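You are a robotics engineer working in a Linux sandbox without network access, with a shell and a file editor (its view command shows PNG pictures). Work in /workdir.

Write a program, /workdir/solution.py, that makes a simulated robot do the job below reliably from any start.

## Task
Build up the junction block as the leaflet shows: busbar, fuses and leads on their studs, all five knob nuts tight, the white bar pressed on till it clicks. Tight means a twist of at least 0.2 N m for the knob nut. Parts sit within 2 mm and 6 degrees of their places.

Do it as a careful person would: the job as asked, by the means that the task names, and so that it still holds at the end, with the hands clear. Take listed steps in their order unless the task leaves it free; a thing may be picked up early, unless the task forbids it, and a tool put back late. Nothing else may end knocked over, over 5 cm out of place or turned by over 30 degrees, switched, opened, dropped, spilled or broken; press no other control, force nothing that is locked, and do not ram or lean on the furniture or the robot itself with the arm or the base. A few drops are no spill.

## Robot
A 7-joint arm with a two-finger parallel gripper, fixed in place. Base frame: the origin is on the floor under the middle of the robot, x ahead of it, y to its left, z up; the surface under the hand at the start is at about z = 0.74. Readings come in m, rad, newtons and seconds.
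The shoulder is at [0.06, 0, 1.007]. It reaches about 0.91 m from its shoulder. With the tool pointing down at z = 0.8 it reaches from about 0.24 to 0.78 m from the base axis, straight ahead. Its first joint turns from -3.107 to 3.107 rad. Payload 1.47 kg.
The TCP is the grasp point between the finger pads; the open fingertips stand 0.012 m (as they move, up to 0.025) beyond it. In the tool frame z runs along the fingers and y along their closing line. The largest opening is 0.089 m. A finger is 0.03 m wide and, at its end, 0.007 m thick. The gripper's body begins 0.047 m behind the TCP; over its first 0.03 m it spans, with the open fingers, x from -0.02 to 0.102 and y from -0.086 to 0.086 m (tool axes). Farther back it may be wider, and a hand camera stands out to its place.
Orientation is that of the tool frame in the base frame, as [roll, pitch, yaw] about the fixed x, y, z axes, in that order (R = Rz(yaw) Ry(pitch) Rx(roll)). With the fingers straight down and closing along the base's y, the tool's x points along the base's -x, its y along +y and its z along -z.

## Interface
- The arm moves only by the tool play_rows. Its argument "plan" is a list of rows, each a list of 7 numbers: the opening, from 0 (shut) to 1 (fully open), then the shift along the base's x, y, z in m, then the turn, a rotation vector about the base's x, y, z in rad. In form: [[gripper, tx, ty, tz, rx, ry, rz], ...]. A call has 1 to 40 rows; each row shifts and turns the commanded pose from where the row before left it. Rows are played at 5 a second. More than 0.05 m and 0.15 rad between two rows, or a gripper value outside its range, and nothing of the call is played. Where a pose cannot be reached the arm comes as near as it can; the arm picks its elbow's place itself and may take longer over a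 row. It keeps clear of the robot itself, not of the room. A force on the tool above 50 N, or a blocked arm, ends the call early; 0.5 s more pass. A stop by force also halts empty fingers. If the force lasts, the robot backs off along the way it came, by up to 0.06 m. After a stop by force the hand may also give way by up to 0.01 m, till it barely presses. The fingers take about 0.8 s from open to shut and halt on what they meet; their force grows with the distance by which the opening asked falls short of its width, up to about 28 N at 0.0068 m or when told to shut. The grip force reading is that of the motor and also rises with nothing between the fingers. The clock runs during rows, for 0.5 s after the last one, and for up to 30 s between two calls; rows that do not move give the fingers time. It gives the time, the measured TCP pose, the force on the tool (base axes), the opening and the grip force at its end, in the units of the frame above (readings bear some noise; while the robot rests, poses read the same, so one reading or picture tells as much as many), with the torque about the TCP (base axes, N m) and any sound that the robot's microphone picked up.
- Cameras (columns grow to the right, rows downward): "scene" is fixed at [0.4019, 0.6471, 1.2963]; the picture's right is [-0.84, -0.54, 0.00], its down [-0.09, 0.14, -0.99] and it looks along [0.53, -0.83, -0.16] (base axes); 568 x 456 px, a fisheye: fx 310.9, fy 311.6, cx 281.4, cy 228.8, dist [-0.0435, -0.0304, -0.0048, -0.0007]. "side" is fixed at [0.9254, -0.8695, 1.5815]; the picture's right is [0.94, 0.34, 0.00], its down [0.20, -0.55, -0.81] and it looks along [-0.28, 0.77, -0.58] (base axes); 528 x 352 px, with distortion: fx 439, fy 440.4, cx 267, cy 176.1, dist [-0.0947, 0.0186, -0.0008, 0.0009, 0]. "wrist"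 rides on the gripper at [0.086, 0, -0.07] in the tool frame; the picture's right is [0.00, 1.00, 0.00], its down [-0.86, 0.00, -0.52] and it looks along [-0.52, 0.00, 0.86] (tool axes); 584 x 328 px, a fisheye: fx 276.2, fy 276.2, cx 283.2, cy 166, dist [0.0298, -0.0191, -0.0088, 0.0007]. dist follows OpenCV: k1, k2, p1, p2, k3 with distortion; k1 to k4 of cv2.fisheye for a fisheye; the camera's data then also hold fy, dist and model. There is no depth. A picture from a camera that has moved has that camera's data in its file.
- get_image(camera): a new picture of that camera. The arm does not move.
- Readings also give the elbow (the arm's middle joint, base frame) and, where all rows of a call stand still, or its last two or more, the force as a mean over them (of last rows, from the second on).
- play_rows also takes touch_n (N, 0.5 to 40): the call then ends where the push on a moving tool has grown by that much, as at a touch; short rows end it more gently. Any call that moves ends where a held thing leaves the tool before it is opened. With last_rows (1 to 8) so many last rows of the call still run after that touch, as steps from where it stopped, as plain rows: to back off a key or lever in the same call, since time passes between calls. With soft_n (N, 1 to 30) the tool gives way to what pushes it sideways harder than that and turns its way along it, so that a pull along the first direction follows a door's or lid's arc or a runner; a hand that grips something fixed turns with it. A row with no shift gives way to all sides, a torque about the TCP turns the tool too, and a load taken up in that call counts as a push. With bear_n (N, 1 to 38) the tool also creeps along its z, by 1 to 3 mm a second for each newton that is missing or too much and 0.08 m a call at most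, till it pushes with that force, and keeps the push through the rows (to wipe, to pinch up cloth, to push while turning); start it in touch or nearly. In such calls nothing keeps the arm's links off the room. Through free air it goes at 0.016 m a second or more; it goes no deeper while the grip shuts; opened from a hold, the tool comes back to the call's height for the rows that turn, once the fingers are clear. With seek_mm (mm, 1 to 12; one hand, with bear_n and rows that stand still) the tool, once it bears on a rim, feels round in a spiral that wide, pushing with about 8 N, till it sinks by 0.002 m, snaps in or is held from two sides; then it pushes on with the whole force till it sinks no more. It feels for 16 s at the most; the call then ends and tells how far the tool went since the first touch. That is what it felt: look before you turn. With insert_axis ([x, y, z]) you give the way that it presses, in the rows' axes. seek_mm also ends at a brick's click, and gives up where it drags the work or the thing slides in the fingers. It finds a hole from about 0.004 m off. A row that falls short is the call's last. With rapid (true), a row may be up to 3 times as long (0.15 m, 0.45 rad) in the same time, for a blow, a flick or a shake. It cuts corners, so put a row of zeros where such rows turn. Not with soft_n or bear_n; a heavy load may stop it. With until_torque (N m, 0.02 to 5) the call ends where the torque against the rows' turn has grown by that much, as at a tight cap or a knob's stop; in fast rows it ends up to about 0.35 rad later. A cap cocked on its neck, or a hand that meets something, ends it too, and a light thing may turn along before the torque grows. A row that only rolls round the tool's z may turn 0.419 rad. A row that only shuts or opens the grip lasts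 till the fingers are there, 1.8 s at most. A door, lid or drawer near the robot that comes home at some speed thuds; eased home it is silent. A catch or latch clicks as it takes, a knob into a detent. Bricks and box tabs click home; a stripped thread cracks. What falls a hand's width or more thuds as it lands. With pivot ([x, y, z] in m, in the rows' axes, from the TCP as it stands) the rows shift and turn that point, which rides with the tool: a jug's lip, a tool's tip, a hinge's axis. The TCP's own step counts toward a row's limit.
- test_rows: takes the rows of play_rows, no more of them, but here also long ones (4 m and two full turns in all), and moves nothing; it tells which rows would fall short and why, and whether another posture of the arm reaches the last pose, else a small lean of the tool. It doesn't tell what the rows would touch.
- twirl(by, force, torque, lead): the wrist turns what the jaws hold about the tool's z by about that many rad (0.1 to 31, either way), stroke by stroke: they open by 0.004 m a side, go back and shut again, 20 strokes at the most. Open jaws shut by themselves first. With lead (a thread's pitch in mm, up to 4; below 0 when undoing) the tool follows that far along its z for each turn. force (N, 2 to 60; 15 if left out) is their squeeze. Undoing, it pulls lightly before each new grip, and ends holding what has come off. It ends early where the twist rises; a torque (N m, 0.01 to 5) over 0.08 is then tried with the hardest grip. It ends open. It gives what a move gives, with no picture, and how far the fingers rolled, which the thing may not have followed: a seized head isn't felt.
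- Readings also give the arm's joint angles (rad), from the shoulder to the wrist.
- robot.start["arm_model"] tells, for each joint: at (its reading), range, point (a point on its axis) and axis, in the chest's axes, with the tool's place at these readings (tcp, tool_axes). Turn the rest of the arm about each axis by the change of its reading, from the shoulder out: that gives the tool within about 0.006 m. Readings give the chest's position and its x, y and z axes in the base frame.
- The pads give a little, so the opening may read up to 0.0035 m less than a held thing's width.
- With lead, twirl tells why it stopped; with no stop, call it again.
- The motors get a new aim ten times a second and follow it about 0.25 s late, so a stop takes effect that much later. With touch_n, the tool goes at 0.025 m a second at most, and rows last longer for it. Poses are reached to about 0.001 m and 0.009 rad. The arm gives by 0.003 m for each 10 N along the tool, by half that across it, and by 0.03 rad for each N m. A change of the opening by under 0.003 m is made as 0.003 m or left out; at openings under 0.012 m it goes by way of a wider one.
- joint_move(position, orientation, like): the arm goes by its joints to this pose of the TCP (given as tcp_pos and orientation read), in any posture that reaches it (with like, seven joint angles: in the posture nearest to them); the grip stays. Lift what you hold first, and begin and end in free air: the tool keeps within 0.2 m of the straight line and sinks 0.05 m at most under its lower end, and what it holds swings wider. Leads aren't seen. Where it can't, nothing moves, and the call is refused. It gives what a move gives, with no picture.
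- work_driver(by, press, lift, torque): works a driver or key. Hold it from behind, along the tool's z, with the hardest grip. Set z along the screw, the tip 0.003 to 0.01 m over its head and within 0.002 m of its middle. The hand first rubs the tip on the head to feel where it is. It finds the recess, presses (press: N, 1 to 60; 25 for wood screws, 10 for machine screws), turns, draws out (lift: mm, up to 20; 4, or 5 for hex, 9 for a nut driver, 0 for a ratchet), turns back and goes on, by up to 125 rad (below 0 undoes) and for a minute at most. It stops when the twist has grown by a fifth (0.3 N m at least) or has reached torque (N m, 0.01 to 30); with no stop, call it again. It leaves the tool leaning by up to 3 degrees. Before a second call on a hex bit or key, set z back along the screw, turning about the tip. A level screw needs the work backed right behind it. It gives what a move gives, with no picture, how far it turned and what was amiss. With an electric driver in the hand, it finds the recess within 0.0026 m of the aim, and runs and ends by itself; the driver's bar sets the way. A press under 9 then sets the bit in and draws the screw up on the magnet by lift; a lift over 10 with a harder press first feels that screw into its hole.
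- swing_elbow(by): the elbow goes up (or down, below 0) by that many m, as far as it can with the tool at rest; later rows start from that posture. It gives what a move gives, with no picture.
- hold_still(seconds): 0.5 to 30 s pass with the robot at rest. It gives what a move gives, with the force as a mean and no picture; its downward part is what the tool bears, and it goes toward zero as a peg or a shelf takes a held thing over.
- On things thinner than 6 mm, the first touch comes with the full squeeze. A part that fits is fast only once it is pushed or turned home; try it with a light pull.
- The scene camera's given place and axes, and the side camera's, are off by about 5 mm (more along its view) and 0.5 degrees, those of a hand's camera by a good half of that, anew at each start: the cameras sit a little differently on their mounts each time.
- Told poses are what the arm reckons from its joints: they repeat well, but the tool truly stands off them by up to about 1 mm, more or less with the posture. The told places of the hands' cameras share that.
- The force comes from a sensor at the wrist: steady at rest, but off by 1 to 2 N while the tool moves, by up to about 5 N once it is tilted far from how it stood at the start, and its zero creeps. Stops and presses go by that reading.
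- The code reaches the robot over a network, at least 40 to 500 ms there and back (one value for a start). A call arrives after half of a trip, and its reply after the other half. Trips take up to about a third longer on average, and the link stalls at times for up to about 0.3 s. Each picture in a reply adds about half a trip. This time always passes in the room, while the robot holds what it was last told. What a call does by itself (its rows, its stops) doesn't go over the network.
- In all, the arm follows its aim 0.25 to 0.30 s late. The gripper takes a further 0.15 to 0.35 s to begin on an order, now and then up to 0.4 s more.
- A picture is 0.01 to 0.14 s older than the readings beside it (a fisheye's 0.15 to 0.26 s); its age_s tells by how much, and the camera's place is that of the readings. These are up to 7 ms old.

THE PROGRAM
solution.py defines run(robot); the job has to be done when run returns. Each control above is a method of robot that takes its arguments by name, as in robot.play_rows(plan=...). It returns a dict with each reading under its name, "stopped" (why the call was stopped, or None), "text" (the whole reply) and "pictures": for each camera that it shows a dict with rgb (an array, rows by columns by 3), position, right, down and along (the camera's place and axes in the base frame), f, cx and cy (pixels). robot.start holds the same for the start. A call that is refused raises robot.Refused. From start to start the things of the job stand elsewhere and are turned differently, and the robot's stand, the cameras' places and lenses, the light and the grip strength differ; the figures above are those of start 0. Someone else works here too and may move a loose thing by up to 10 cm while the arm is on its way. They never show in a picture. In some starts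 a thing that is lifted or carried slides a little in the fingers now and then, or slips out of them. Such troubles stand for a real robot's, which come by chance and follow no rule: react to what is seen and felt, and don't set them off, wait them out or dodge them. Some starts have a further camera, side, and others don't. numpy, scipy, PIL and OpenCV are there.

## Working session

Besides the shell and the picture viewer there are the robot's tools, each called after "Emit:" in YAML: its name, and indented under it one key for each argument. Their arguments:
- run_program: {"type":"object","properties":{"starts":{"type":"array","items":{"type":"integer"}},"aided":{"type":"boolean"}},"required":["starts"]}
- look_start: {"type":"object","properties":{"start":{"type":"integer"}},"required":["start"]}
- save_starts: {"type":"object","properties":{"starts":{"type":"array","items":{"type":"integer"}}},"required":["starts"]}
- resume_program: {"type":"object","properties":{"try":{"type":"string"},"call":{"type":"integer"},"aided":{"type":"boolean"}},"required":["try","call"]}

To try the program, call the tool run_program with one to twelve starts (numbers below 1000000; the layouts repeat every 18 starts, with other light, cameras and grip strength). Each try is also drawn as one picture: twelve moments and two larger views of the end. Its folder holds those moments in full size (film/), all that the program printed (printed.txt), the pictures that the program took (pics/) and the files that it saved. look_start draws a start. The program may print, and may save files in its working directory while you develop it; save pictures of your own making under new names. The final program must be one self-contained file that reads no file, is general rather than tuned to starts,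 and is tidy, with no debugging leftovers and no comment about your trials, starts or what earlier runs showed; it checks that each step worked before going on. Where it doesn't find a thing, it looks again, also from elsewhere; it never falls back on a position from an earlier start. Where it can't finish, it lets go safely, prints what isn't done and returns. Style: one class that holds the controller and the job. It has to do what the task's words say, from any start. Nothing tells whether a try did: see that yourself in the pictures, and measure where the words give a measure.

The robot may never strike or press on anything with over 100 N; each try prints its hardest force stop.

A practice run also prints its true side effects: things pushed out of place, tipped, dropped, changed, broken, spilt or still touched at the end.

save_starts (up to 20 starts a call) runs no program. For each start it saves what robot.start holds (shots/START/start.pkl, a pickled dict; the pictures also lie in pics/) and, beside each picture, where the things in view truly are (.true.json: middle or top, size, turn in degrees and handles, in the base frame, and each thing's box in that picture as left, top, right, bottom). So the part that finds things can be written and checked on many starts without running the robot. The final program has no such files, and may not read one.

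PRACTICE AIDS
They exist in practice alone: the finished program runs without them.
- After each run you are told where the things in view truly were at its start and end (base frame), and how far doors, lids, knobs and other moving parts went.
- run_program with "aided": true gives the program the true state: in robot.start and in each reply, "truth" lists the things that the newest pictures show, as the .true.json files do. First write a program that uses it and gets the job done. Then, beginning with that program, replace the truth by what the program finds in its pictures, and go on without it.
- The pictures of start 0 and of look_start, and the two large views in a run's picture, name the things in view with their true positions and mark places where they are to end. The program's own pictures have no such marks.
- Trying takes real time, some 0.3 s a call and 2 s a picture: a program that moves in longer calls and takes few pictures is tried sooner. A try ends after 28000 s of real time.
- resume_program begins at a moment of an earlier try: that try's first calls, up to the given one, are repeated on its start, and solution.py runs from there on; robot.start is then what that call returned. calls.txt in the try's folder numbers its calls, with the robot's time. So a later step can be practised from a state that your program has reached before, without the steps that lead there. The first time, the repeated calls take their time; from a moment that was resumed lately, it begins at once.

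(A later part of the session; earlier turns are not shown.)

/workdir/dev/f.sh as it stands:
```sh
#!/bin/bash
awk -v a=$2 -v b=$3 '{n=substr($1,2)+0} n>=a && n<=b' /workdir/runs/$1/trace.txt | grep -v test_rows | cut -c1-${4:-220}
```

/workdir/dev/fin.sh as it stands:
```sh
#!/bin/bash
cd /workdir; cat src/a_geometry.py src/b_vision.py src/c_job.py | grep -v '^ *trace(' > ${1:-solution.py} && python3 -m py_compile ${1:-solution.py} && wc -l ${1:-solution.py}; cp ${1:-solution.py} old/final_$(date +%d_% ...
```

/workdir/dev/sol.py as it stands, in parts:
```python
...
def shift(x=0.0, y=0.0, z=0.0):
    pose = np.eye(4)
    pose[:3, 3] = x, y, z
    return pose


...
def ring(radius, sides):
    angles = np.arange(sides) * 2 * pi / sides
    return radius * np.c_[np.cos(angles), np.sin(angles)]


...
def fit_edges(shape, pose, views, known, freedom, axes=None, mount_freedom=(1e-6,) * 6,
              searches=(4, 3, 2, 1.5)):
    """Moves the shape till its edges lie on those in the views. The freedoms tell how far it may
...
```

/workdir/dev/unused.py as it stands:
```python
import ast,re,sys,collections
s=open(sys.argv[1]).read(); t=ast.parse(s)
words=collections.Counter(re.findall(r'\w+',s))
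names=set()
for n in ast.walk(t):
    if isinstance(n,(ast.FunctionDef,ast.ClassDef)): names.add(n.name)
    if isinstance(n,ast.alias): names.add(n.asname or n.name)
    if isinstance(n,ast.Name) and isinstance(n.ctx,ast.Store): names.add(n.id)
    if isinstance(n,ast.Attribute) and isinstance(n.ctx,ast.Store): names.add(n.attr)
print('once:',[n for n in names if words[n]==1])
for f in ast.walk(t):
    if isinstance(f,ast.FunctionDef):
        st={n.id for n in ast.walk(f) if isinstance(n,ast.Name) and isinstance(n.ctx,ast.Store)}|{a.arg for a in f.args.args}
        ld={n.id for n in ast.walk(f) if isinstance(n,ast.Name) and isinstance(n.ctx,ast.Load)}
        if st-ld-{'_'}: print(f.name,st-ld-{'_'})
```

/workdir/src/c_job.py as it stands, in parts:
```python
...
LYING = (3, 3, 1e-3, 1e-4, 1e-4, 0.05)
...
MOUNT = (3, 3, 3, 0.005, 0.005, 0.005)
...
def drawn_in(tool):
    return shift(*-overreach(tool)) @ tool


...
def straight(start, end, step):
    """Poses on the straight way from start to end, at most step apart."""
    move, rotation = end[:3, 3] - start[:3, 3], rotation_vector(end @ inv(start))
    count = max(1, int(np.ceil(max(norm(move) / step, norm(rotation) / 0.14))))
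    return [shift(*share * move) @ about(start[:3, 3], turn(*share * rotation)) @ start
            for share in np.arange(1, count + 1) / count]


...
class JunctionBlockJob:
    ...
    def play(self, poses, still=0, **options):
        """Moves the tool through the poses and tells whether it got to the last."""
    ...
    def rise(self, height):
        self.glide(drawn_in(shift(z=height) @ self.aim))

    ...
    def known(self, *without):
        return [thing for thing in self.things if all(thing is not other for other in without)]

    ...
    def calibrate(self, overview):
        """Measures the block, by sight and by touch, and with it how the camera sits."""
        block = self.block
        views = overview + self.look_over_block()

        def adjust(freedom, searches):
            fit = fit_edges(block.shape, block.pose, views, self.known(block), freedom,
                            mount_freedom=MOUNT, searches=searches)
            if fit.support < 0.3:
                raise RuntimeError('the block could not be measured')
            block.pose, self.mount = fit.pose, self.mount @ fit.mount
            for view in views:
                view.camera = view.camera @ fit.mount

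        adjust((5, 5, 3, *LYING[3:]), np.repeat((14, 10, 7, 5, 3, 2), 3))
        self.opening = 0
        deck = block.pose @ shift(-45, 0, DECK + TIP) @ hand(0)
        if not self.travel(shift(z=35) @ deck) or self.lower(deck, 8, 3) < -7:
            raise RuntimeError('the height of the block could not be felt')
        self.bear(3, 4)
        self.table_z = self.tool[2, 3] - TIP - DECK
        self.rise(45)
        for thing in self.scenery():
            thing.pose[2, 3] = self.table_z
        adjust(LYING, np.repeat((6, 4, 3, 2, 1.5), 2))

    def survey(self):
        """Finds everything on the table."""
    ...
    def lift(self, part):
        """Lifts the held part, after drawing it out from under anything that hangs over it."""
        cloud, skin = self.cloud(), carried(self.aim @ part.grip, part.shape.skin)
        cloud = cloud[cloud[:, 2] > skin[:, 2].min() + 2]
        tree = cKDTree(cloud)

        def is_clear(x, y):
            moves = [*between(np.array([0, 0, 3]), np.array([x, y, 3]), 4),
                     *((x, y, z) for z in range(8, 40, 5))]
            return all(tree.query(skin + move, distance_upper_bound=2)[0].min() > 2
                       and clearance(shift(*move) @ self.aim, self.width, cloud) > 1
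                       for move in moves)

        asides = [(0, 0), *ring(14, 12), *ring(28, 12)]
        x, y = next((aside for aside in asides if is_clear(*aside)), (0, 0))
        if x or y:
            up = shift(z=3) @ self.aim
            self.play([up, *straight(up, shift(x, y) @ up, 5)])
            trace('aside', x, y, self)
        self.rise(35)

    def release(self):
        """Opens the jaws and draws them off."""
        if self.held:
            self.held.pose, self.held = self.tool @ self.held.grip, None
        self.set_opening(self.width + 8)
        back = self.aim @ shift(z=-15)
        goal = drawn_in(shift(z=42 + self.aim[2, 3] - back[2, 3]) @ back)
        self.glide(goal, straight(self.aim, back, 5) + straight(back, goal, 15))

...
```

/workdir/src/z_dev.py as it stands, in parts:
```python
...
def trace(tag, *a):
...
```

```bash
cd /workdir && sed -n 900,1253p src/c_job.py
```

```text
        points = spots[:, None] + np.exp(1j * (azimuth + roll))[:, None] * outline
        points = np.stack([points.real, points.imag, 0 * points.real], -1)
        local = carried(inv(self.table.pose), points)[..., :2]
        room = (self.table.shape.high[:2] - abs(local)).min((1, 2)) - 15
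        tree, inside = cKDTree(self.cloud()[:, :2]), room > 8
        gaps = tree.query(points[inside, :, :2], distance_upper_bound=80)[0]
        room[inside] = np.minimum(room[inside], gaps.min(1))
        strain = abs(abs(roll) - 1.5) if abs(pitch) > 0.4 else abs(roll - arm_roll(self.aim) / 2)
        cost = (abs(spots - self.aim[:2, 3] @ (1, 1j)) + 10 * (60 - room).clip(0) + 60 * strain
                + 2 * (radius - 620).clip(0))
        return [(spots[i].real, spots[i].imag, azimuth[i] + roll[i])
                for i in np.argsort(cost) if room[i] > 8]

    def set_down_poses(self, part):
        """The hand's poses that set the held part down where it can be taken up well."""
        pitch, cloud = resting_pitch(part), self.cloud()
        for lists, (x, y, heading) in product((1, 2, 0), self.free_patches(part, pitch)[:700]):
            pose = resting(part.shape, hand(heading, pitch) @ part.grip, x, y, self.table_z)
            tool = pose @ inv(part.grip)
            if (in_reach(tool) and self.headroom(tool, self.width) > 8
                    and clearance(tool, self.width + 10, cloud) > 6
                    and (not lists or any(self.grasps(moved(part, pose), lists, later=True)))):
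                yield tool

    def put_down(self):
        """Sets the held part down on a free patch of the table."""
        for tool in islice(self.set_down_poses(self.held), 40):
            if self.travel(shift(z=40) @ tool, tool):
                short = self.lower(tool, 6, 3)
                trace('down', self.held, short, self)
                if short < 10:
                    return self.release()
                self.rise(35)
        raise RuntimeError('there is no room to set it down')

    # ----------------------------------------------------------------------------------- nudging

    def touch(self, tool):
        """Lowers the fingertips onto a part that they should meet in that pose."""
        short = self.lower(tool, 5, 2.5)
        trace('wipe', short, self)
        if abs(short) > 4:
            raise RuntimeError('it was not felt where it was seen')

    def touch_poses(self, part, point, attitudes):
        """The hand's poses that set the shut fingertips on a point of the part alone."""
        cloud = self.cloud(part)
        tools = (shift(*point) @ attitude @ shift(15 * np.sign(attitude[2, 0].round(2)), 0, -TIP)
                 for attitude in attitudes)
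        return [tool for tool in tools if in_reach(tool)
                and all(clearance(shift(z=z) @ tool, 0, cloud) > 2 for z in (0, 10, 20, 30))]

    def can_slide(self, part, move):
        """Whether the part has room for that level move."""
        cloud, skin = self.cloud(part), carried(part.pose, part.shape.skin)
        gaps = cKDTree(cloud[cloud[:, 2] > lowest(part) + 2]).query(
            skin + np.linspace(0, 1, 6)[:, None, None] * move, distance_upper_bound=6)[0].min(1)
        return gaps.min() >= min(gaps[0] - 0.5, 4)

    def wipe(self, part, tools, move, follows=1.0):
        """Sets the fingertips on the part in one of the poses and draws them along, so that it
        follows by that share of the move; tells whether the hand had room for it."""
        cloud = self.cloud(part)
        tools = (tool for tool in tools if in_reach(shift(*move) @ tool) and all(
            clearance(shift(*share * move) @ tool, 0, cloud) > 2 for share in (1, 0.66, 0.33)))
        self.opening = 0
        for tool in islice(tools, 6):
            if self.travel(shift(z=30) @ tool, tool):
                self.touch(tool)
                self.play(straight(self.aim, shift(*move) @ self.aim, 1.5), still=2, bear_n=6)
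                trace('wiped', (self.tool - tool)[:3, 3], self)
                self.aim, part.pose = self.tool, shift(*follows * move) @ part.pose
                self.rise(35)
                return True
        return False

    def roll_over(self, lead, listing):
        """Rolls a lead onto its ring's face; tells whether there was room for it."""
        heading = bearing(lead.pose[:, 0]) + pi / 2
        move = 2.3 * CABLE * listing * np.array([np.cos(heading), np.sin(heading), 0])
        point = carried(lead.pose, (lead.shape.low[0], 0, CABLE)) + (0, 0, CABLE) - move / 4
        tools = self.touch_poses(lead, point, [hand(heading), hand(heading + pi)])
        return self.can_slide(lead, move / 2) and self.wipe(lead, tools, move, 0.5)

    def tip_over(self, bar, listing):
        """Tips the bar a quarter turn toward upright: one pad is set on the edge of its top, drawn
        outward and pushed down. Tells whether there was room for it."""
        heading = bearing(bar.pose[:, 0]) + pi * (listing < 0)
        frame = shift(*middle(bar)[:2], lowest(bar)) @ turn(z=heading)
        _, half, height = carried(inv(frame) @ bar.pose, bar.shape.corners).max(0)
        steps = [shift(*frame[:3, :3] @ (0, y, z)) for y, z in ((0, -1), (8.5, -2.5), (10.5, -11))]
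        self.opening, cloud = 40, self.cloud(bar)
        if box_distance(carried(inv(bar.pose), cloud), bar.shape.low, bar.shape.high) < 7:
            return False
        for attitude in (hand(0), hand(pi)):
            tool = frame @ shift(0, half - 4.5 - self.opening / 2, height + TIP) @ attitude
            if all(in_reach(step @ tool) and clearance(step @ tool, self.opening, cloud) > 2
                   for step in steps) and self.travel(shift(z=30) @ tool, tool):
                self.touch(tool)
                a, b, c = (step @ self.aim for step in steps)
                self.play([a, *straight(a, b, 1.5), *straight(b, c, 1.5)], still=1, touch_n=20)
                # Half of the turn is taken as done; the next look tells on which face it lies.
                bar.pose = about(middle(bar), turn(*-pi / 4 * frame[:3, 0])) @ bar.pose
                self.rise(40)
                return True
        return False

    def turn_over(self, part):
        """Turns a lead or a bar that lies on its side or back; tells whether it did."""
        means = {'lead': self.roll_over, 'bar': self.tip_over,
                 'busbar': self.tip_over}.get(part.name.split()[-1])
        listing = list_angle(part.pose)
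        return bool(means and abs(listing) > 0.6 and lowest(part) < self.table_z + 3
                    and means(part, listing))

    def drag_out(self, part):
        """Drags the part toward where it can be gripped, if there is such a place near by."""
        skin = carried(part.pose, part.shape.skin)
        top = skin[skin[:, 2] > skin[:, 2].max() - 1]
        spots = [top.mean(0), *skin[::len(skin) // 6]]
        points = top[list({norm(top - spot, axis=1).argmin() for spot in spots})]
        attitudes = [hand(bearing(middle(part) - SHOULDER) + roll, pitch)
                     for pitch in PITCHES for roll in np.arange(-2.4, 2.5, 0.3)]
        tools = [tool for point in sorted(points, key=lambda point: norm(point - spots[0]))
                 for tool in self.touch_poses(part, point, attitudes)]
        for length, (x, y) in product((25, 50, 90, 12) if tools else (), ring(1, 12)):
            move = carried(turn(z=bearing(part.pose[:, 0])), (length * x, length * y, 0))
            there = moved(part, shift(*move) @ part.pose)
            if (self.can_slide(part, move) and any(self.grasps(there, 3))
                    and self.wipe(part, tools, move)):
                return

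    # -------------------------------------------------------------------------------- assembling

    def seat_poses(self, part, place):
        """The hand's poses that bring the held part to its place, the best first."""
        is_nut, cloud = part.name == 'nut', self.cloud()
        if is_nut and (abs(carried(part.grip, HOLDS['nut'].point)[0]) > 1.5
                       or part.grip[2, 2] > -np.cos(0.05)):
            return []
        tools = [place @ pose for pose in spun(inv(part.grip), part.kind.turns)]
        tools = [leaned_in(tool, place[:3, 3], part.kind.hover + 12) for tool in tools
                 if tilt(tool) > pi - 0.2 and norm(overreach(tool)) < 8]
        # For a nut the wrist starts wound up, with a whole stroke before it.
        tools = sorted(filter(in_reach, tools), key=lambda tool: abs(arm_roll(tool) - 2.5 * is_nut))
        return [tool for tool in tools[:3]
                if clearance(shift(z=3.5) @ tool, self.width + 6, cloud) > 0.5]

    def thread_on(self, part, place):
        """Lowers the held part onto its studs or pins; tells whether it went on."""
        hover, rest, block = part.kind.hover, part.kind.rest, self.block
        tools = self.seat_poses(part, place)
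        if not any(self.travel(shift(z=hover) @ tool, tool) for tool in tools):
            return False
        for nudge in NUDGES if part.name == 'nut' else NUDGES[:2]:
            view = self.look()
            self.check_grip(view)
            part.pose = self.tool @ part.grip
            seen = fit_edges(block.shape, block.pose, [view], self.known(block), SETTLED,
                             searches=(2, 1.5))
            target = seen.pose @ inv(block.pose) @ place @ shift(*nudge)
            tool = min(self.seat_poses(part, target), key=lambda tool: norm(tool - self.aim),
                       default=None)
            if tool is None or norm(rotation_vector(tool @ inv(self.aim))) > 0.5:
                return False
            self.play(straight(self.aim, shift(z=hover - 2) @ tool, 10))
            short = self.lower(tool, 2, 3)
            trace('thread', part, short, seen, target, self)
            if short > rest and part.name != 'nut':
                self.play([], still=6, bear_n=3, seek_mm=3)
                self.aim, short = self.tool, self.tool[2, 3] - tool[2, 3]
                trace('thread', part, short, seen, target, self)
            if short < rest and (part.name != 'nut' or self.start_thread()):
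                part.pose = self.aim @ part.grip
                return True
            self.glide(shift(z=hover) @ tool)
        return False

    def start_thread(self):
        """Turns the nut onto its stud and tries with a light pull whether the thread has taken."""
        start = self.aim
        free = self.play(stroke(start, STROKE), bear_n=4, until_torque=0.15)
        self.bear(1, 2)
        turned = self.aim
        fast = not self.play(straight(turned, shift(z=4) @ turned, 1), touch_n=3)
        trace('start', free, fast, (self.tool - start)[2, 3], (turned - start)[2, 3], self)
        if 'left the tool' in (self.reply['stopped'] or ''):
            raise RuntimeError('it slipped out of the jaws')
        self.aim = shift(z=self.tool[2, 3] - turned[2, 3]) @ turned
        if fast and free:
            return True
        self.play(stroke(self.aim, -((arm_roll(start) - arm_roll(turned)) % (2 * pi))))
        return False

    def run_down(self, nut, place):
        """Runs the started nut down its stud in long strokes."""
        left = nut.pose[2, 3] - place[2, 3]
        end = self.aim @ shift(*carried(nut.grip, HOLDS['nut'].point)[:2])
        self.held = None
        while left > 1.6:
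            self.set_opening(self.width + 8)
            self.glide(end)
            self.play([end @ turn(z=-share * STROKE) for share in np.arange(1, 13) / 12])
            self.set_opening(0)
            if abs(self.width - HOLDS['nut'].width) > 2.5:
                raise RuntimeError('it came off its stud')
            turned = self.play(stroke(self.aim, STROKE), until_torque=0.15)
            trace('stroke', left, turned, place, self)
            if not turned:
                break
            end, left = self.aim, left - STROKE / (2 * pi) * THREAD

    def tighten(self):
        """Turns the nut between the jaws till it is tight."""
        self.held = None
        for _ in range(5):
            self.note(self.robot.twirl(by=12, force=15, lead=THREAD, torque=TIGHT))
            self.aim, self.opening = self.tool, self.width
            trace('twirl', self.block.pose @ self.to_do[0][1], self)
            if 'torque asked for' in self.reply['text']:
                return self.rise(40)
        raise RuntimeError('it did not come tight')

    def press_home(self, bar, place):
        """Lets go of the bar on its pins and presses it down with shut fingers till it clicks."""
        self.release()
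        self.set_opening(0)
        for along, force in ((0, 31), (0, 38), (-55, 34), (55, 34)):
            point = place @ shift(along, 0, bar.shape.high[2] + TIP)
            tool = min(point @ hand(0), point @ hand(pi), key=lambda tool: norm(tool - self.aim))
            self.glide(shift(z=15) @ tool)
            self.lower(tool, 4, 4)
            self.bear(force, 9)
            trace('press', force, self.heard, tool, self)
            if 'snap' in self.heard or 'click' in self.heard:
                self.rise(20)
                return self.set_opening(40)
        bar.pose = place @ half_turn(bar.shape, (1, 0, 0))
        raise RuntimeError('it did not click, so it is taken to lie upside down')

    def is_seated(self, part, place):
        """Looks whether the part sits in its place."""
        view, known = self.look(), self.scenery(part)
        fit = fit_edges(part.shape, place, [view], known[1:], LYING)
        error = inv(place) @ fit.pose
        trace('seated', part, fit, match(part.shape, [fit.pose], 1, 1, [view], known), error, self)
        return (fit.support > 0.15 and rightness(part.shape, fit.pose, [view], known) > 0.65
                and norm(error[:3, 3]) < 3
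                and (part.name == 'nut' or abs(bearing(error[:, 0])) < 0.05))

    def next_part(self, name, place):
        """The loose part to take next for the step: a nut left on its stud, a part that would get
        shut in, or else the nearest of that name. None if there is none."""
        def trouble(part):
            return (norm(middle(part) - self.block.pose[:3, 3]) + 300 * (tilt(part.pose) > 2)
                    + 1000 * (part.setbacks // 3))

        wanted = {later for later, _ in self.to_do}
        loose = [thing for thing in self.things if thing.name in wanted and not thing.done]
        parts = ([part for part in loose if is_on_stud(part, place)]
                 or [part for part in loose if part.setbacks < 3 and self.is_shut_in(part)]
                 or [part for part in loose if part.name == name])
        return min(parts, key=trouble, default=None)

    def attempt(self, part, name, place):
        """Works on the part for the step of that name; tells whether the step is then done."""
        self.locate(part)
        if self.turn_over(part):
            return False
        self.take_hold(part)
        if not is_on_stud(part, place):
            self.lift(part)
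            if part.name != name or not self.thread_on(part, place):
                self.put_down()
                return False
            if name == 'nut':
                self.run_down(part, place)
        if name == 'nut':
            self.tighten()
        elif name == 'bar':
            self.press_home(part, place)
        else:
            self.release()
        if not self.is_seated(part, place):
            raise RuntimeError('it does not sit in its place')
        part.pose, part.done = place, True
        return True

    def install(self, name, seat):
        """Puts one part in its place."""
        place, part, setback, searches = self.block.pose @ seat, None, None, 0
        for _ in range(20):
            try:
                if setback:
                    self.let_go()
                    setback = None
                self.unwind()
                part = self.next_part(name, place)
                if part:
                    if self.attempt(part, name, place):
                        return
                elif searches < 4:
                    searches += 1
                    self.find_parts(self.look_around() if searches % 2 else self.look_over_block())
                else:
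                    setback = 'it was not found'
                    break
            except (RuntimeError, self.robot.Refused) as error:
                setback = error
                if part:
                    part.setbacks += 1
                print(f'{part.name if part else name}: {error}')
        raise RuntimeError(f'{name}: {setback or "it could not be brought onto its place"}')

    def let_go(self):
        """Frees the hand after a setback."""
        part = self.held
        if part and self.width < 1.2:       # it has slipped out, and is sought below the hand
            pose = self.tool @ part.grip
            x, y, _ = carried(pose, part.shape.middle)
            part.pose, self.held = resting(part.shape, pose, x, y, self.table_z), None
        if self.held:
            self.rise(20)
            self.put_down()
        elif self.tool[2, 3] < self.table_z + 160:
            self.release()

    def withdraw(self):
        """Leaves the hand empty and clear of the work."""
        if self.held or self.opening == 0:
            try:
                self.let_go()
            except (RuntimeError, self.robot.Refused):
                if self.held:
                    self.lower(self.aim, self.aim[2, 3] - self.table_z, 3)
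                self.set_opening(self.width + 8)
        self.play(straight(self.aim, shift(z=60) @ self.aim, 30))

    def run(self):
        try:
            self.take_stock()
            while self.to_do:
                self.install(*self.to_do[0])
                self.to_do.pop(0)
        except Exception as error:      # whatever went wrong, the hand has to be left safe
            trace('error', traceback.format_exc(), self)
            print(f'Stopped: {error}. Not done:', ', '.join(name for name, _ in self.to_do))
        else:
            print('The junction block is built up.')
        self.withdraw()


def run(robot):
    JunctionBlockJob(robot).run()
```

```bash
cd /workdir && ls -t dev/*.py | head -8; for f in dev/t87.py dev/t88.py dev/t89.py; do echo "== $f"; cat $f; done; grep -n "def ring" -A6 src/a_geometry.py; cat dev/mock.py | head -120
```

```text
dev/sol.py
dev/t89.py
dev/t88.py
dev/t87.py
dev/t86.py
dev/t85.py
dev/t71.py
dev/cover.py
== dev/t87.py
from lib import *
import sol
for run in sys.argv[1:]:
    R=load_run(run); J=job_of(R)
    idx=[i+1 for i,e in enumerate(R['log'][:40]) if e[0]=='get_image'][:11]
    V=[run_view(R,i) for i in idx]
    known=[t for t in J.things if t.name in('leaflet','board','clutter')]
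    B=J.block
    def remount(vs,m): return [Record(**{**vars(v),'camera':v.camera@m}) for v in vs]
    def fit(vs,pose,s): return fit_edges(B.shape,pose,vs,known,LYING,mount_freedom=MOUNT,searches=s)
    f=fit(V,B.pose,(1.5,)); print(run,p6(B.pose),p6(J.mount),'%.3f'%f.support)
    for k in range(7,11):
        t=time.time()
        a=fit(V[:k]+V[k+1:],B.pose,np.repeat((6,4,3),3))
        f=fit(remount(V,a.mount),a.pose,np.repeat((3,2,1.5),2))
        print('  without',k,p6(f.pose),p6(J.mount@a.mount@f.mount),'%.3f'%f.support,'%.1fs'%(time.time()-t))
    for x,y in ring(2,4):
        f=fit(V,shift(x,y)@B.pose,np.repeat((3,2,1.5),3))
        print('  block',round(x),round(y),p6(f.pose),p6(J.mount@f.mount),'%.3f'%f.support)
    for d in np.vstack([np.eye(3),-np.eye(3)])*2.5:
        m=shift(*d); f=fit(remount(V,m),B.pose,np.repeat((3,2,1.5),3))
        print('  mount',d,p6(f.pose),p6(J.mount@m@f.mount),'%.3f'%f.support)
== dev/t88.py
from lib import *
import sol
runs=sorted(os.path.basename(p) for g in sys.argv[2:] for p in glob.glob('/workdir/runs/'+g))[int(sys.argv[1])::2]
for run in runs:
    R=load_run(run); J=job_of(R)
    idx=[i+1 for i,e in enumerate(R['log'][:40]) if e[0]=='get_image'][:11]
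    V=[run_view(R,i) for i in idx]; del R
    known=[t for t in J.things if t.name in('leaflet','board','clutter')]
    B=J.block
    def remount(vs,m): return [Record(**{**vars(v),'camera':v.camera@m}) for v in vs]
    def fit(vs,pose,s): return fit_edges(B.shape,pose,vs,known,LYING,mount_freedom=MOUNT,searches=s)
    S=np.repeat((3,2,1.5),3)
    base=fit(V,B.pose,S)
    ringed=max((fit(V,shift(x,y)@B.pose,S) for x,y in ring(2,8)),key=lambda f:f.support)
    loo=[]
    for k in range(7,11):
        a=fit(V[:k]+V[k+1:],B.pose,np.repeat((6,4,3),2)); f=fit(remount(V,a.mount),a.pose,np.repeat((3,2,1.5),2)); loo.append(f)
    loo=max(loo,key=lambda f:f.support)
    print(run,'L%d'%(int(run.split('start')[1])%18),B.pose[:2,3],'%.3f'%base.support,'| ring',(ringed.pose-B.pose)[:2,3],'%+.3f'%(ringed.support-base.support),'| loo',(loo.pose-B.pose)[:2,3],'%+.3f'%(loo.support-base.support),flush=True)
== dev/t89.py
from lib import *
import sol
R=load_run('065_start205'); out=snap_job(R,1042); J,part=out[:2]
print(carried(inv(J.block.pose),middle(part)), np.degrees(bearing((inv(J.block.pose)@part.pose)[:,2])))
for dx,dy in [(0,0),(4,0),(6,0),(8,0),(12,0),(16,0),(25,0),(0,4),(0,2),(-6,0)]:
    mv=J.block.pose[:3,:3]@(dx,dy,0); there=moved(part,shift(*mv)@part.pose); t=time.time()
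    n=next((k for k in range(1,10) if any(J.grasps(there,k))),None)
    print(dx,dy,'slide',J.can_slide(part,mv),'lists',n,'%.1fs'%(time.time()-t))
121:def ring(radius, sides):
122-    angles = np.arange(sides) * 2 * pi / sides
123-    return radius * np.c_[np.cos(angles), np.sin(angles)]
124-
125-
126-def post(x, y, zs, radius, material, top_radius=None):
127-    """An upright cylinder or cone."""
"""Kinematic stand-in: perfect sight, no physics. Finds planning dead ends."""
import sys; sys.path.insert(0,'/workdir/dev')
from lib import *
import copy
sol.trace=lambda *a:None
sol.fit_edges=lambda shape,pose,*a,**k: Record(pose=pose,mount=np.eye(4),support=1.)
sol.with_true_roll=lambda pose,*a: pose
sol.match=lambda shape,poses,*a,**k:[Record(pose=poses[0],right=1,news=1,score=1)]
BARE=model(leaflet_model('any').solids,6.).skin
class Rob:
    Refused=type('Refused',(Exception,),{})
    def test_rows(s,plan): 
        assert len(plan)<=40,len(plan)
        return {}
class Mock(JunctionBlockJob):
    def __init__(s,table,things,rng,drop=0.):
        s.robot=Rob(); s.tool=s.aim=arm_pose(0,440,1070,0,0,0); s.width=s.opening=FULL_OPENING
        s.reply={'joint angles':[0]*7,'stopped':None,'text':''}; s.mount=np.eye(4)
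        st=pickle.load(open('/workdir/shots/0/start.pkl','rb')); s.camera_on_tool=JunctionBlockJob(Record(start=st)).camera_on_tool
        s.table_z=740.; s.table=table; s.things=[]; s.held=None; s.rounds=0; s.to_do=list(STEPS); s.rng=rng; s.events=[]; s.drop=drop; s.target=None; s.near={}; s.rows_n=0; s.picks=0
        for t in things:
            a=s.add(t.name,leaflet_model('any') if t.name=='leaflet' else SHAPES.get(t.name,t.shape),t.pose.copy())
            if t.name=='block': s.block=a
    def look(s): return None
    def check_grip(s,v): pass
    def fit_grip(s,view,fr,move=None): return Record(pose=s.tool@s.held.grip,support=1)
    def identify(s,part,views):
        s.target=part
        if len(views)<2: s.events.append(f'{part.name}: {len(views)} views')
        return True
    def play(s,poses,still=0,**o):
        cloud={n:np.vstack([carried(t.pose,BARE if t.name=='leaflet' else t.shape.skin) for t in s.known(s.held,s.target) if (t.name=='leaflet')==(n=='leaflet') and t.name!='board']) for n in ('leaflet','rest')}
        for p in poses:
            s.rows_n+=1
            r=s.rows([s.aim,p])[0]; assert norm(r[1:4])<=0.05 and (norm(r[4:])<=0.15 or (norm(r[4:])<=0.419 and abs(np.dot(r[4:],p[:3,2]))/norm(r[4:])>.999)),r
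            if norm(wrist(p)-SHOULDER)>647.3: s.reply['text']='out of reach'; s.tool=s.aim; s.events.append('out of reach'); return False
            s.aim=s.tool=p
            for n,c in cloud.items():
                if n=='leaflet' or s.rows_n%3==0:
                    g=clearance(p,max(s.opening,s.width),c)
                    if g<s.near.get(n,(99,))[0]: s.near[n]=(round(float(g),1),s.to_do[0][0] if s.to_do else '',sys._getframe(1).f_code.co_name,sys._getframe(2).f_code.co_name)
        s.reply['text']=''
        if s.opening>0 or not s.held and sys._getframe(1).f_code.co_name=='glide': s.width=s.opening
        return True
    def lower(s,goal,beyond,touch): return JunctionBlockJob.lower(s,goal,0,touch)
    def grasps(s,part,lists=None,later=False):
        for g in JunctionBlockJob.grasps(s,part,lists,later):
            if lists is None: s.last=g
            yield g
    def set_opening(s,o):
        s.opening=min(o,FULL_OPENING); s.width=s.opening or getattr(s,'last',Record(width=0)).width
    def turn_over(s,part):
        if not JunctionBlockJob.turn_over(s,part): return False
        s.events.append('roll'); part.pose=resting(part.shape,turn(z=bearing(part.pose[:,0])),*middle(part)[:2],740); return True
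    def drag_out(s,part):
        p=part.pose; JunctionBlockJob.drag_out(s,part); s.events.append(f'drag {part.name} {norm(p-part.pose):.0f}')
    def bear(s,f,r): s.heard="snap"
    def start_thread(s):
        a=s.aim; assert s.play(stroke(a,STROKE)); return True
    def tighten(s): pass
    def run_down(s,nut,place):
        s.held=None; s.set_opening(40); a=shift(z=place[2,3]-(s.aim@nut.grip)[2,3])@s.aim
        s.play([a]+[a@turn(z=-k*STROKE/12) for k in range(1,13)]); nut.pose=place; s.rise(40)
    def press_home(s,part,place):
        JunctionBlockJob.press_home(s,part,place)
    def is_seated(s,part,place): return True
    def take_hold(s,part):
        s.picks+=1; JunctionBlockJob.take_hold(s,part)
        if s.rng.random()<s.drop:
            s.rise(35); s.held=None; s.width=0; s.scatter(part,True); raise RuntimeError('dropped')
    def scatter(s,part,tumble):
        cloud=s.cloud(part)
        for k in range(200):
            c=middle(part)[:2]+s.rng.uniform(-70,70,2)
            if part.name=='nut': att=turn(y=s.rng.choice([0,pi,1.23]))
            else: att=turn(x=s.rng.choice(part.kind.lists) if tumble else 0)
            pose=resting(part.shape,turn(z=s.rng.uniform(0,2*pi))@att,*c,740)
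            sk=carried(pose,part.shape.skin)[::5]
            from scipy.spatial import cKDTree
            if cKDTree(cloud[:,:2]).query(sk[:,:2])[0].min()>2 and norm(c-SHOULDER[:2])<840 and (abs(carried(inv(s.table.pose),sk))[:,:2]<s.table.shape.high[:2]).all(): part.pose=pose; return
    def release(s):
        part=s.held; JunctionBlockJob.release(s)
        if part and lowest(part)<745:
            p=part.pose; c=middle(part)
            if part.name=='nut':
                t=tilt(p); t=0 if t<.55 else pi if t>2.4 else 1.23; att=turn(z=bearing(p[:,2]))@turn(y=t)
            else:
                l=list_angle(p); L=np.array(tuple(part.kind.lists)+((-pi/2,pi) if part.name=='bar' else ())); l=L[abs(wrapped(L-l)).argmin()]
                att=turn(z=bearing(p[:,0]))@turn(x=l if part.name!='bar' else l%pi)
            part.pose=resting(part.shape,att,*c[:2],740)
def world(n):
    table,things=pickle.load(open(f'/workdir/v/world{n+18}.pkl','rb'))
    if n==16: things.append(Record(name='nut',shape=SHAPES['nut'],pose=shift(578,361,748)))
    if n==5:
        for t in truths(n+18):
            c=np.array(t['centre'])*1e3
            if t['name']=='knob nut' and min(norm(middle(x)-c) for x in things if x.name=='nut')>25: things.append(Record(name='nut',shape=SHAPES['nut'],pose=shift(*c[:2],740)))
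    for t in truths(n+18):
        if t['name']=='knob nut':
            c=np.array(t['centre'])*1e3; th=min((x for x in things if x.name=='nut'),key=lambda x:norm(middle(x)-c))
            th.pose=resting(SHAPES['nut'],turn(z=1.+n)@turn(y=np.radians(t['tilt'])),*c[:2],740+(8 if c[2]>759 else 0))
    b=[t for t in things if t.name=='block'][0]
    if n==5: b.pose=shift(745.3,149.7,740)
    if n==3: b.pose=shift(598,-456,740)@turn(z=-pi/4)
    if n==4:
        R=load_run('035_start94')['state']; b.pose=R['block'].pose; things=[t for t in things if t.name!='leaflet']+[Record(name=t.name,shape=t.shape,pose=t.pose) for t in R['things'] if t.name=='leaflet']
    return table,things
if __name__=='__main__':
    drop=float(sys.argv[1])
    for n in map(int,sys.argv[2:]):
        J=Mock(*world(n%18),np.random.default_rng(n),drop); out=[]; sol.print=lambda *a:out.append(' '.join(a)); t=time.time()
        J.take_stock=lambda:None
        J.run()
        import collections
        print(n,'OK' if not J.to_do else 'FAIL','picks',J.picks,J.near,dict(collections.Counter([o for o in out if 'built' not in o and 'dropped' not in o]+J.events)),'%.0fs'%(time.time()-t),flush=True)
        if J.to_do: pickle.dump((J.table,J.things),open(f'/workdir/v/fail{n}.pkl','wb'))
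```

```bash
cd /workdir && python3 - <<'E'
p='src/c_job.py'; s=open(p).read()
old=s[s.index("        def adjust(freedom, searches):"):s.index("            if fit.support < 0.3:\n                raise RuntimeError('the block could not be measured')")]
new='''        def adjust(freedom, searches, nudges=()):
            fit = max((fit_edges(block.shape, shift(*nudge) @ block.pose, views, self.known(block),
                                 freedom, mount_freedom=MOUNT, searches=searches)
                       for nudge in ((0, 0), *nudges)), key=lambda fit: fit.support)
'''
s=s.replace(old,new)
s=s.replace("""        adjust(LYING, np.repeat((6, 4, 3, 2, 1.5), 2))
""","""        adjust(LYING, np.repeat((6, 4, 3, 2, 1.5), 2))
        adjust(LYING, np.repeat((3, 2, 1.5), 3), ring(2, 8))
""")
old=s[s.index("        if x or y:\n            up = shift(z=3) @ self.aim"):s.index("    def release(self):")]
new='''        up = shift(z=3) @ self.aim
        out = shift(x, y) @ up
        way = [*straight(up, out, 5), *straight(out, shift(z=9) @ out, 5)]
        free = self.play([drawn_in(tool) for tool in ([up] if x or y else []) + way], touch_n=15)
        trace('aside', x, y, self)
        if not free:
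            self.held = None
            raise RuntimeError('it did not come up with the hand')
        self.rise(23)

'''
s=s.replace(old,new)
s=s.replace("""        way = [*straight(up, out, 5), *straight(out, shift(z=9) @ out, 5)]
        free = self.play([drawn_in(tool) for tool in ([up] if x or y else []) + way], touch_n=15)
""","""        way = [up, *straight(up, out, 5), *straight(out, shift(z=9) @ out, 5)]
        free = self.play([drawn_in(tool) for tool in way], touch_n=15)
""")
open(p,'w').write(s)
E
grep -n "aside" src/z_dev.py; sed -n 1,95p src/z_dev.py; cat dev/lib.py | head -30
```

```text
# ---- development only
import pickle, time, traceback, sys, zlib
np.set_printoptions(precision=2, suppress=True, linewidth=200)
LOG = []
TRACE = []
SNAP = []
OUT = [None]


def say(*a):
    OUT[0].write(' '.join(str(x) for x in a) + '\n'); OUT[0].flush()


def p6(T):
    return f'[{T[0,3]:.1f} {T[1,3]:.1f} {T[2,3]:.1f} | {np.degrees(rotation_vector(T)).round(1)}]'


def true_error(name, pose, frame=np.eye(4)):
    truth = next((e[2]['truth'] for e in LOG[::-1] if e[0] == 'get_image' and e[2].get('truth')), [])
    words = name.replace('bar', 'clamp').replace('busclamp', 'busbar').split()
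    c = carried(pose, SHAPES[name].middle)
    cand = [t for t in truth if all(w in t['name'] for w in words) and 'board' not in t['name']]
    if not cand: return ''
    t = min(cand, key=lambda t: norm(1000 * np.array(t['centre']) - c))
    return f'TRUE {((1000 * np.array(t["centre"]) - c) @ frame[:3, :3]).round(1)} tilt {t.get("tilt")}'


def trace(tag, *a):
    J = a[-1]; r = J.reply; head = f'#{len(LOG)} t={r["t"]:.0f} {tag}'
    F = f'F={np.round(r.get("mean force", r["ft_force"]), 1)} Tz={r["ft_torque"][2]:.2f} w={J.width:.1f}'
    if tag == 'identify':
        b = a[1]
        say(head, a[0], 'none' if b is None else f'at {carried(b.pose, SHAPES[a[0]].middle).round(1)} yaw {np.degrees(bearing(b.pose[:,0])):.0f} tilt {np.degrees(tilt(b.pose)):.1f} list {np.degrees(list_angle(b.pose)):.0f} sup {b.support:.2f} right {b.fill.right:.2f} news {b.fill.news:.2f}',
            [(int(np.degrees(tilt(f.pose))), round(float(f.merit), 2)) for f in sorted(a[2], key=lambda f: -f.merit)][:3], '' if b is None else true_error(a[0], b.pose))
        if b is not None: TRACE.append((len(LOG), tag, a[0], b.pose))
        SNAP.append((len(LOG), [(t.name, t.pose.copy(), t.done, t is a[3]) for t in J.things], a[3].setbacks))
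    elif tag in ('inspect', 'reference'):
        part = a[0]; pads = J.tool @ shift(z=TIP - 5); fits = [f for f in a[1:3] if hasattr(f, 'support')]
        d = [p6(inv(pads) @ f.pose @ inv(J.tool @ part.grip) @ pads) + f' {f.support:.2f}' for f in fits]
        say(head, *d, f'px {a[3]:.1f}' if tag == 'inspect' else '', f'w={J.width:.1f}', true_error(part.name, J.tool @ part.grip, J.tool))
        TRACE.append((len(LOG), tag, part.name, fits[-1].pose)); TRACE.append((len(LOG), tag + '0', part.name, J.tool @ part.grip))
    elif tag == 'hover':
        part, fit, fill, g = a[:4]
        say(head, (carried(fit.pose, part.shape.middle) - middle(part)).round(2), f'sup {fit.support:.2f} right {fill[0].right if fill else -1:.2f} cost {g.cost:.1f} state {arm_state(g.tool)} q7 {r["joint angles"][6]}')
        TRACE.append((len(LOG), tag, part.name, fit.pose))
    elif tag in ('gripped', 'down'):
        say(head, f'short {a[1]:.1f}', F, arm_state(J.aim) if tag == 'down' else '')
    elif tag == 'thread':
        part, short, block, target = a[:4]
        say(head, f'short {short:.1f} block {(block.pose - J.block.pose)[:2, 3]} sup {block.support:.2f} off {((J.tool @ part.grip) - target)[:3, 3]}', F)
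    elif tag == 'seated':
        part, fit, fill, error = a[:4]
        say(head, part.name, p6(error), f'sup {fit.support:.2f} right {fill[0].right if fill else -1:.2f}'); TRACE.append((len(LOG), tag, part.name, fit.pose))
    elif tag in ('stroke', 'twirl', 'press'):
        extra = [l for l in r['text'].split('\n') if l.startswith(('heard', 'fingers', 'strokes'))]
        say(head, *[round(float(x), 1) if isinstance(x, float) else x for x in a[:-2]], (J.tool - a[-2])[:3, 3], F, (r['stopped'] or '')[:70], extra)
    else:
        say(head, *[round(float(x), 1) if isinstance(x, float) else x for x in a[:-1]], F)


class Recorder:
    def __init__(s, robot):
        s.robot = robot; s.start = dict(robot.start); s.Refused = robot.Refused
        if 'tcp_pos' not in s.start: s.start.update({k: v for k, v in robot.hold_still(seconds=0.5).items() if k != 'pictures'})
        if 'wrist' not in (s.start.get('pictures') or {}): s.start['pictures'] = robot.get_image(camera='wrist')['pictures']

    def __getattr__(s, name):
        def call(**k):
            r = getattr(s.robot, name)(**k)
            LOG.append((name, k, r))
            if name != 'test_rows' and name != 'get_image':
                odd = [l for l in r['text'].split('\n') if l.startswith('heard')]
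                if odd or (r['stopped'] and 'as much as was asked' not in r['stopped']):
                    say(f'#{len(LOG)} t={r["t"]:.0f} !!', name, (r['stopped'] or '')[:160], odd, r['tcp_pos'], r['grip_width'])
            elif name == 'test_rows' and 'would fall short' in r:
                say(f'#{len(LOG)} test_rows', str(r['would fall short'])[:200])
            return r
        return call


def run(robot):
    import builtins
    OUT[0] = open('trace.txt', 'w')
    globals()['print'] = lambda *a: (say(f'#{len(LOG)} PRINT', *a), builtins.print(*a))
    t = time.process_time()
    job = JunctionBlockJob(Recorder(robot))
    try:
        script(job) if 'script' in globals() else job.run()
    except Exception:
        say(traceback.format_exc()); builtins.print(traceback.format_exc()[-600:])
    finally:
        say('cpu', time.process_time() - t, 'table', job.table_z, 'mount', p6(job.mount), 'block', job.block and p6(job.block.pose))
        pickle.dump(dict(start=job.robot.start, log=LOG, trace=TRACE, snap=SNAP, mount=job.mount, balance=job.balance, things=[(t.name, t.pose, t.done) for t in job.things], table=job.table_z, state={k: getattr(job, k) for k in ('things', 'table', 'block', 'mount', 'balance', 'table_z')}), open('log.pkl', 'wb'))
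import sys,glob,json,pickle,time,os
import numpy as np, cv2
np.set_printoptions(precision=2,suppress=True,linewidth=160)
src=''.join(open(f).read() for f in sorted(glob.glob(os.environ.get('SRC','/workdir/src')+'/[a-y]_*.py')))
_t=f'/workdir/dev/sol{os.getpid()}.tmp'; open(_t,'w').write(src); os.replace(_t,'/workdir/dev/sol.py')
sys.path.insert(0,'/workdir/dev')
from sol import *
import sol
def tool_of(r):
    o=r['orientation']; return shift(*1000*np.array(r['tcp_pos']))@turn(z=o[2])@turn(y=o[1])@turn(x=o[0])
def log_views(path,idx=None,mount=np.eye(4),bal=None):
    L=pickle.load(open(path,'rb')); L=L if idx is None else [L[i] for i in idx]
    V=[make_view(e['pic'],tool_of(e['state']),e['state']['grip_width']*1e3,np.ones(3,np.float32),mount) for e in L]
    b=colour_balance(V) if bal is None else bal
    for v in V: v.image*=b
    return V,L
def survey(n): return log_views(glob.glob(f'/workdir/runs/00[678]_start{n}/log.pkl')[0])
def truths(n):
    out=[]
    lists=[e['truth'] or [] for e in pickle.load(open(glob.glob(f'/workdir/runs/00[678]_start{n}/log.pkl')[0],'rb'))]
    for l in lists:
        for t in l:
            if not any(o['name']==t['name'] and norm(np.subtract(o['centre'],t['centre']))<.01 for o in out): out.append(t)
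    return out
def overlay(view,things,sc=2,crop=True,pad=15,known=(),gamma=.7):
    im=cv2.resize((255*(view.image[:,:,::-1].clip(0,255)/255.)**gamma).astype(np.uint8),None,fx=sc,fy=sc,interpolation=cv2.INTER_CUBIC); al=[]
    for t in things:
        m=visible_marks(view,t,[k for k in known if k is not t])
        if len(m):
            uv=project(view,carried(t.pose,m[:,:3])); al.append(uv)
```

```bash
cd /workdir/dev && export OMP_NUM_THREADS=1 && (timeout 200 python3 t89.py 2>&1 | tail -20) & cd /workdir/dev && sleep 3 && OMP_NUM_THREADS=1 timeout 250 python3 mock.py 0 0 5 9 13 2>&1 | cut -c1-300; wait
```

```text
0 OK picks 18 {'rest': (0.5, 'busbar', 'lower', 'lower'), 'leaflet': (22.5, 'red lead', 'glide', 'travel')} {} 69s
5 OK picks 19 {'rest': (0.0, 'busbar', 'lower', 'lower'), 'leaflet': (27.9, 'busbar', 'glide', 'travel')} {} 69s
9 OK picks 13 {'rest': (1.5, 'busbar', 'lower', 'lower'), 'leaflet': (25.9, 'nut', 'glide', 'travel')} {} 37s
13 OK picks 16 {'rest': (0.0, 'busbar', 'lower', 'lower'), 'leaflet': (14.0, 'nut', 'lower', 'lower')} {} 42s
```

```bash
cd /workdir/dev && export OMP_NUM_THREADS=1 && timeout 240 python3 -u t89.py 2>&1 | tail -20; ./f.sh 065_start205 1030 1120 200 2>/dev/null | head -30
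```

```text
[-105.45   23.41   34.45] -0.7904910370508891
0 0 slide True lists None 82.2s
4 0 slide True lists None 88.4s
#1031 t=2150 identify nut at [ 540.  -223.9  774.7] yaw 136 tilt 90.0 list -178 sup 0.21 right 0.91 news 0.02 [(90, 1.2), (70, 1.16), (88, 1.1)] TRUE [3.  0.9 0.3] tilt 90
#1031 PRINT nut: it could not be gripped where it lay
#1042 t=2198 identify nut at [ 542.7 -222.2  774.7] yaw -41 tilt 90.0 list -1 sup 0.26 right 0.95 news 0.04 [(89, 1.35), (84, 1.23), (70, 1.12)] TRUE [ 0.3 -0.8  0.3] tilt 90
#1042 PRINT nut: it could not be gripped where it lay
#1053 t=2248 identify nut at [ 541.2 -223.4  774.7] yaw -31 tilt 90.0 list 18 sup 0.15 right 0.93 news 0.04 [(89, 1.2), (70, 1.15), (88, 1.14)] TRUE [1.8 0.4 0.3] tilt 90
#1062 t=2270 identify nut at [ 540.9 -224.4  774.7] yaw -53 tilt 90.0 list -2 sup 0.16 right 0.92 news 0.03 [(89, 1.19), (86, 1.17), (70, 1.08)] TRUE [2.1 1.4 0.3] tilt 90
#1080 t=2304 identify nut at [ 541.  -224.3  774.6] yaw -47 tilt 90.0 list 5 sup 0.16 right 0.92 news 0.02 [(89, 1.15), (86, 1.11), (70, 1.09)] TRUE [2.  1.3 0.4] tilt 90
#1092 t=2327 identify nut at [ 542.2 -222.2  774.6] yaw -41 tilt 90.0 list -1 sup 0.26 right 0.93 news 0.04 [(89, 1.31), (87, 1.24), (0, 1.08)] TRUE [ 0.8 -0.8  0.4] tilt 90
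#1101 t=2354 identify nut at [ 540.8 -224.1  774.7] yaw -51 tilt 90.0 list -0 sup 0.16 right 0.92 news 0.03 [(89, 1.18), (70, 1.17), (85, 1.16)] TRUE [2.2 1.1 0.3] tilt 90
```

```bash
cd /workdir && dev/fin.sh && python3 dev/unused.py solution.py; awk 'length>100' solution.py; grep -n "trace\|pickle\|open(" solution.py; diff solution.py old/final_ok_063.py
```

```text
1813 solution.py
once: ['__init__']
600c600
<     ('nut ends', 29, (0, 0, 13.7), 4.5),
---
>     ('nut ends', 27.5, (0, 0, 13.7), 4.5),
1131,1134c1131,1133
<         def adjust(freedom, searches, nudges=()):
<             fit = max((fit_edges(block.shape, shift(*nudge) @ block.pose, views, self.known(block),
<                                  freedom, mount_freedom=MOUNT, searches=searches)
<                        for nudge in ((0, 0), *nudges)), key=lambda fit: fit.support)
---
>         def adjust(freedom, searches):
>             fit = fit_edges(block.shape, block.pose, views, self.known(block), freedom,
>                             mount_freedom=MOUNT, searches=searches)
1152d1150
<         adjust(LYING, np.repeat((3, 2, 1.5), 3), ring(2, 8))
1351,1353c1349,1353
<         pose, across = part.pose, square[:, 1] @ part.pose[:, 2]
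<         if part.name == 'nut' and abs(across) < 0.7:    # the jaws square a leaning nut up
<             pose = about(point, turn(*np.cross(square[:3, 1], pose[:3, 2]) * across)) @ pose
---
>         pose = part.pose
>         if part.name == 'nut':      # the jaws square a leaning nut up as they close
>             across = square[:, 1] @ pose[:, 2]
>             askew = np.cross(square[:3, 1], pose[:3, 2]) * across * (1 if abs(across) < 0.7 else -1)
>             pose = about(point, turn(*askew)) @ pose
1438,1445c1438,1441
<         up = shift(z=3) @ self.aim
<         out = shift(x, y) @ up
<         way = [up, *straight(up, out, 5), *straight(out, shift(z=9) @ out, 5)]
<         free = self.play([drawn_in(tool) for tool in way], touch_n=15)
<         if not free:
<             self.held = None
<             raise RuntimeError('it did not come up with the hand')
<         self.rise(23)
---
>         if x or y:
>             up = shift(z=3) @ self.aim
>             self.play([up, *straight(up, shift(x, y) @ up, 5)])
>         self.rise(35)
```

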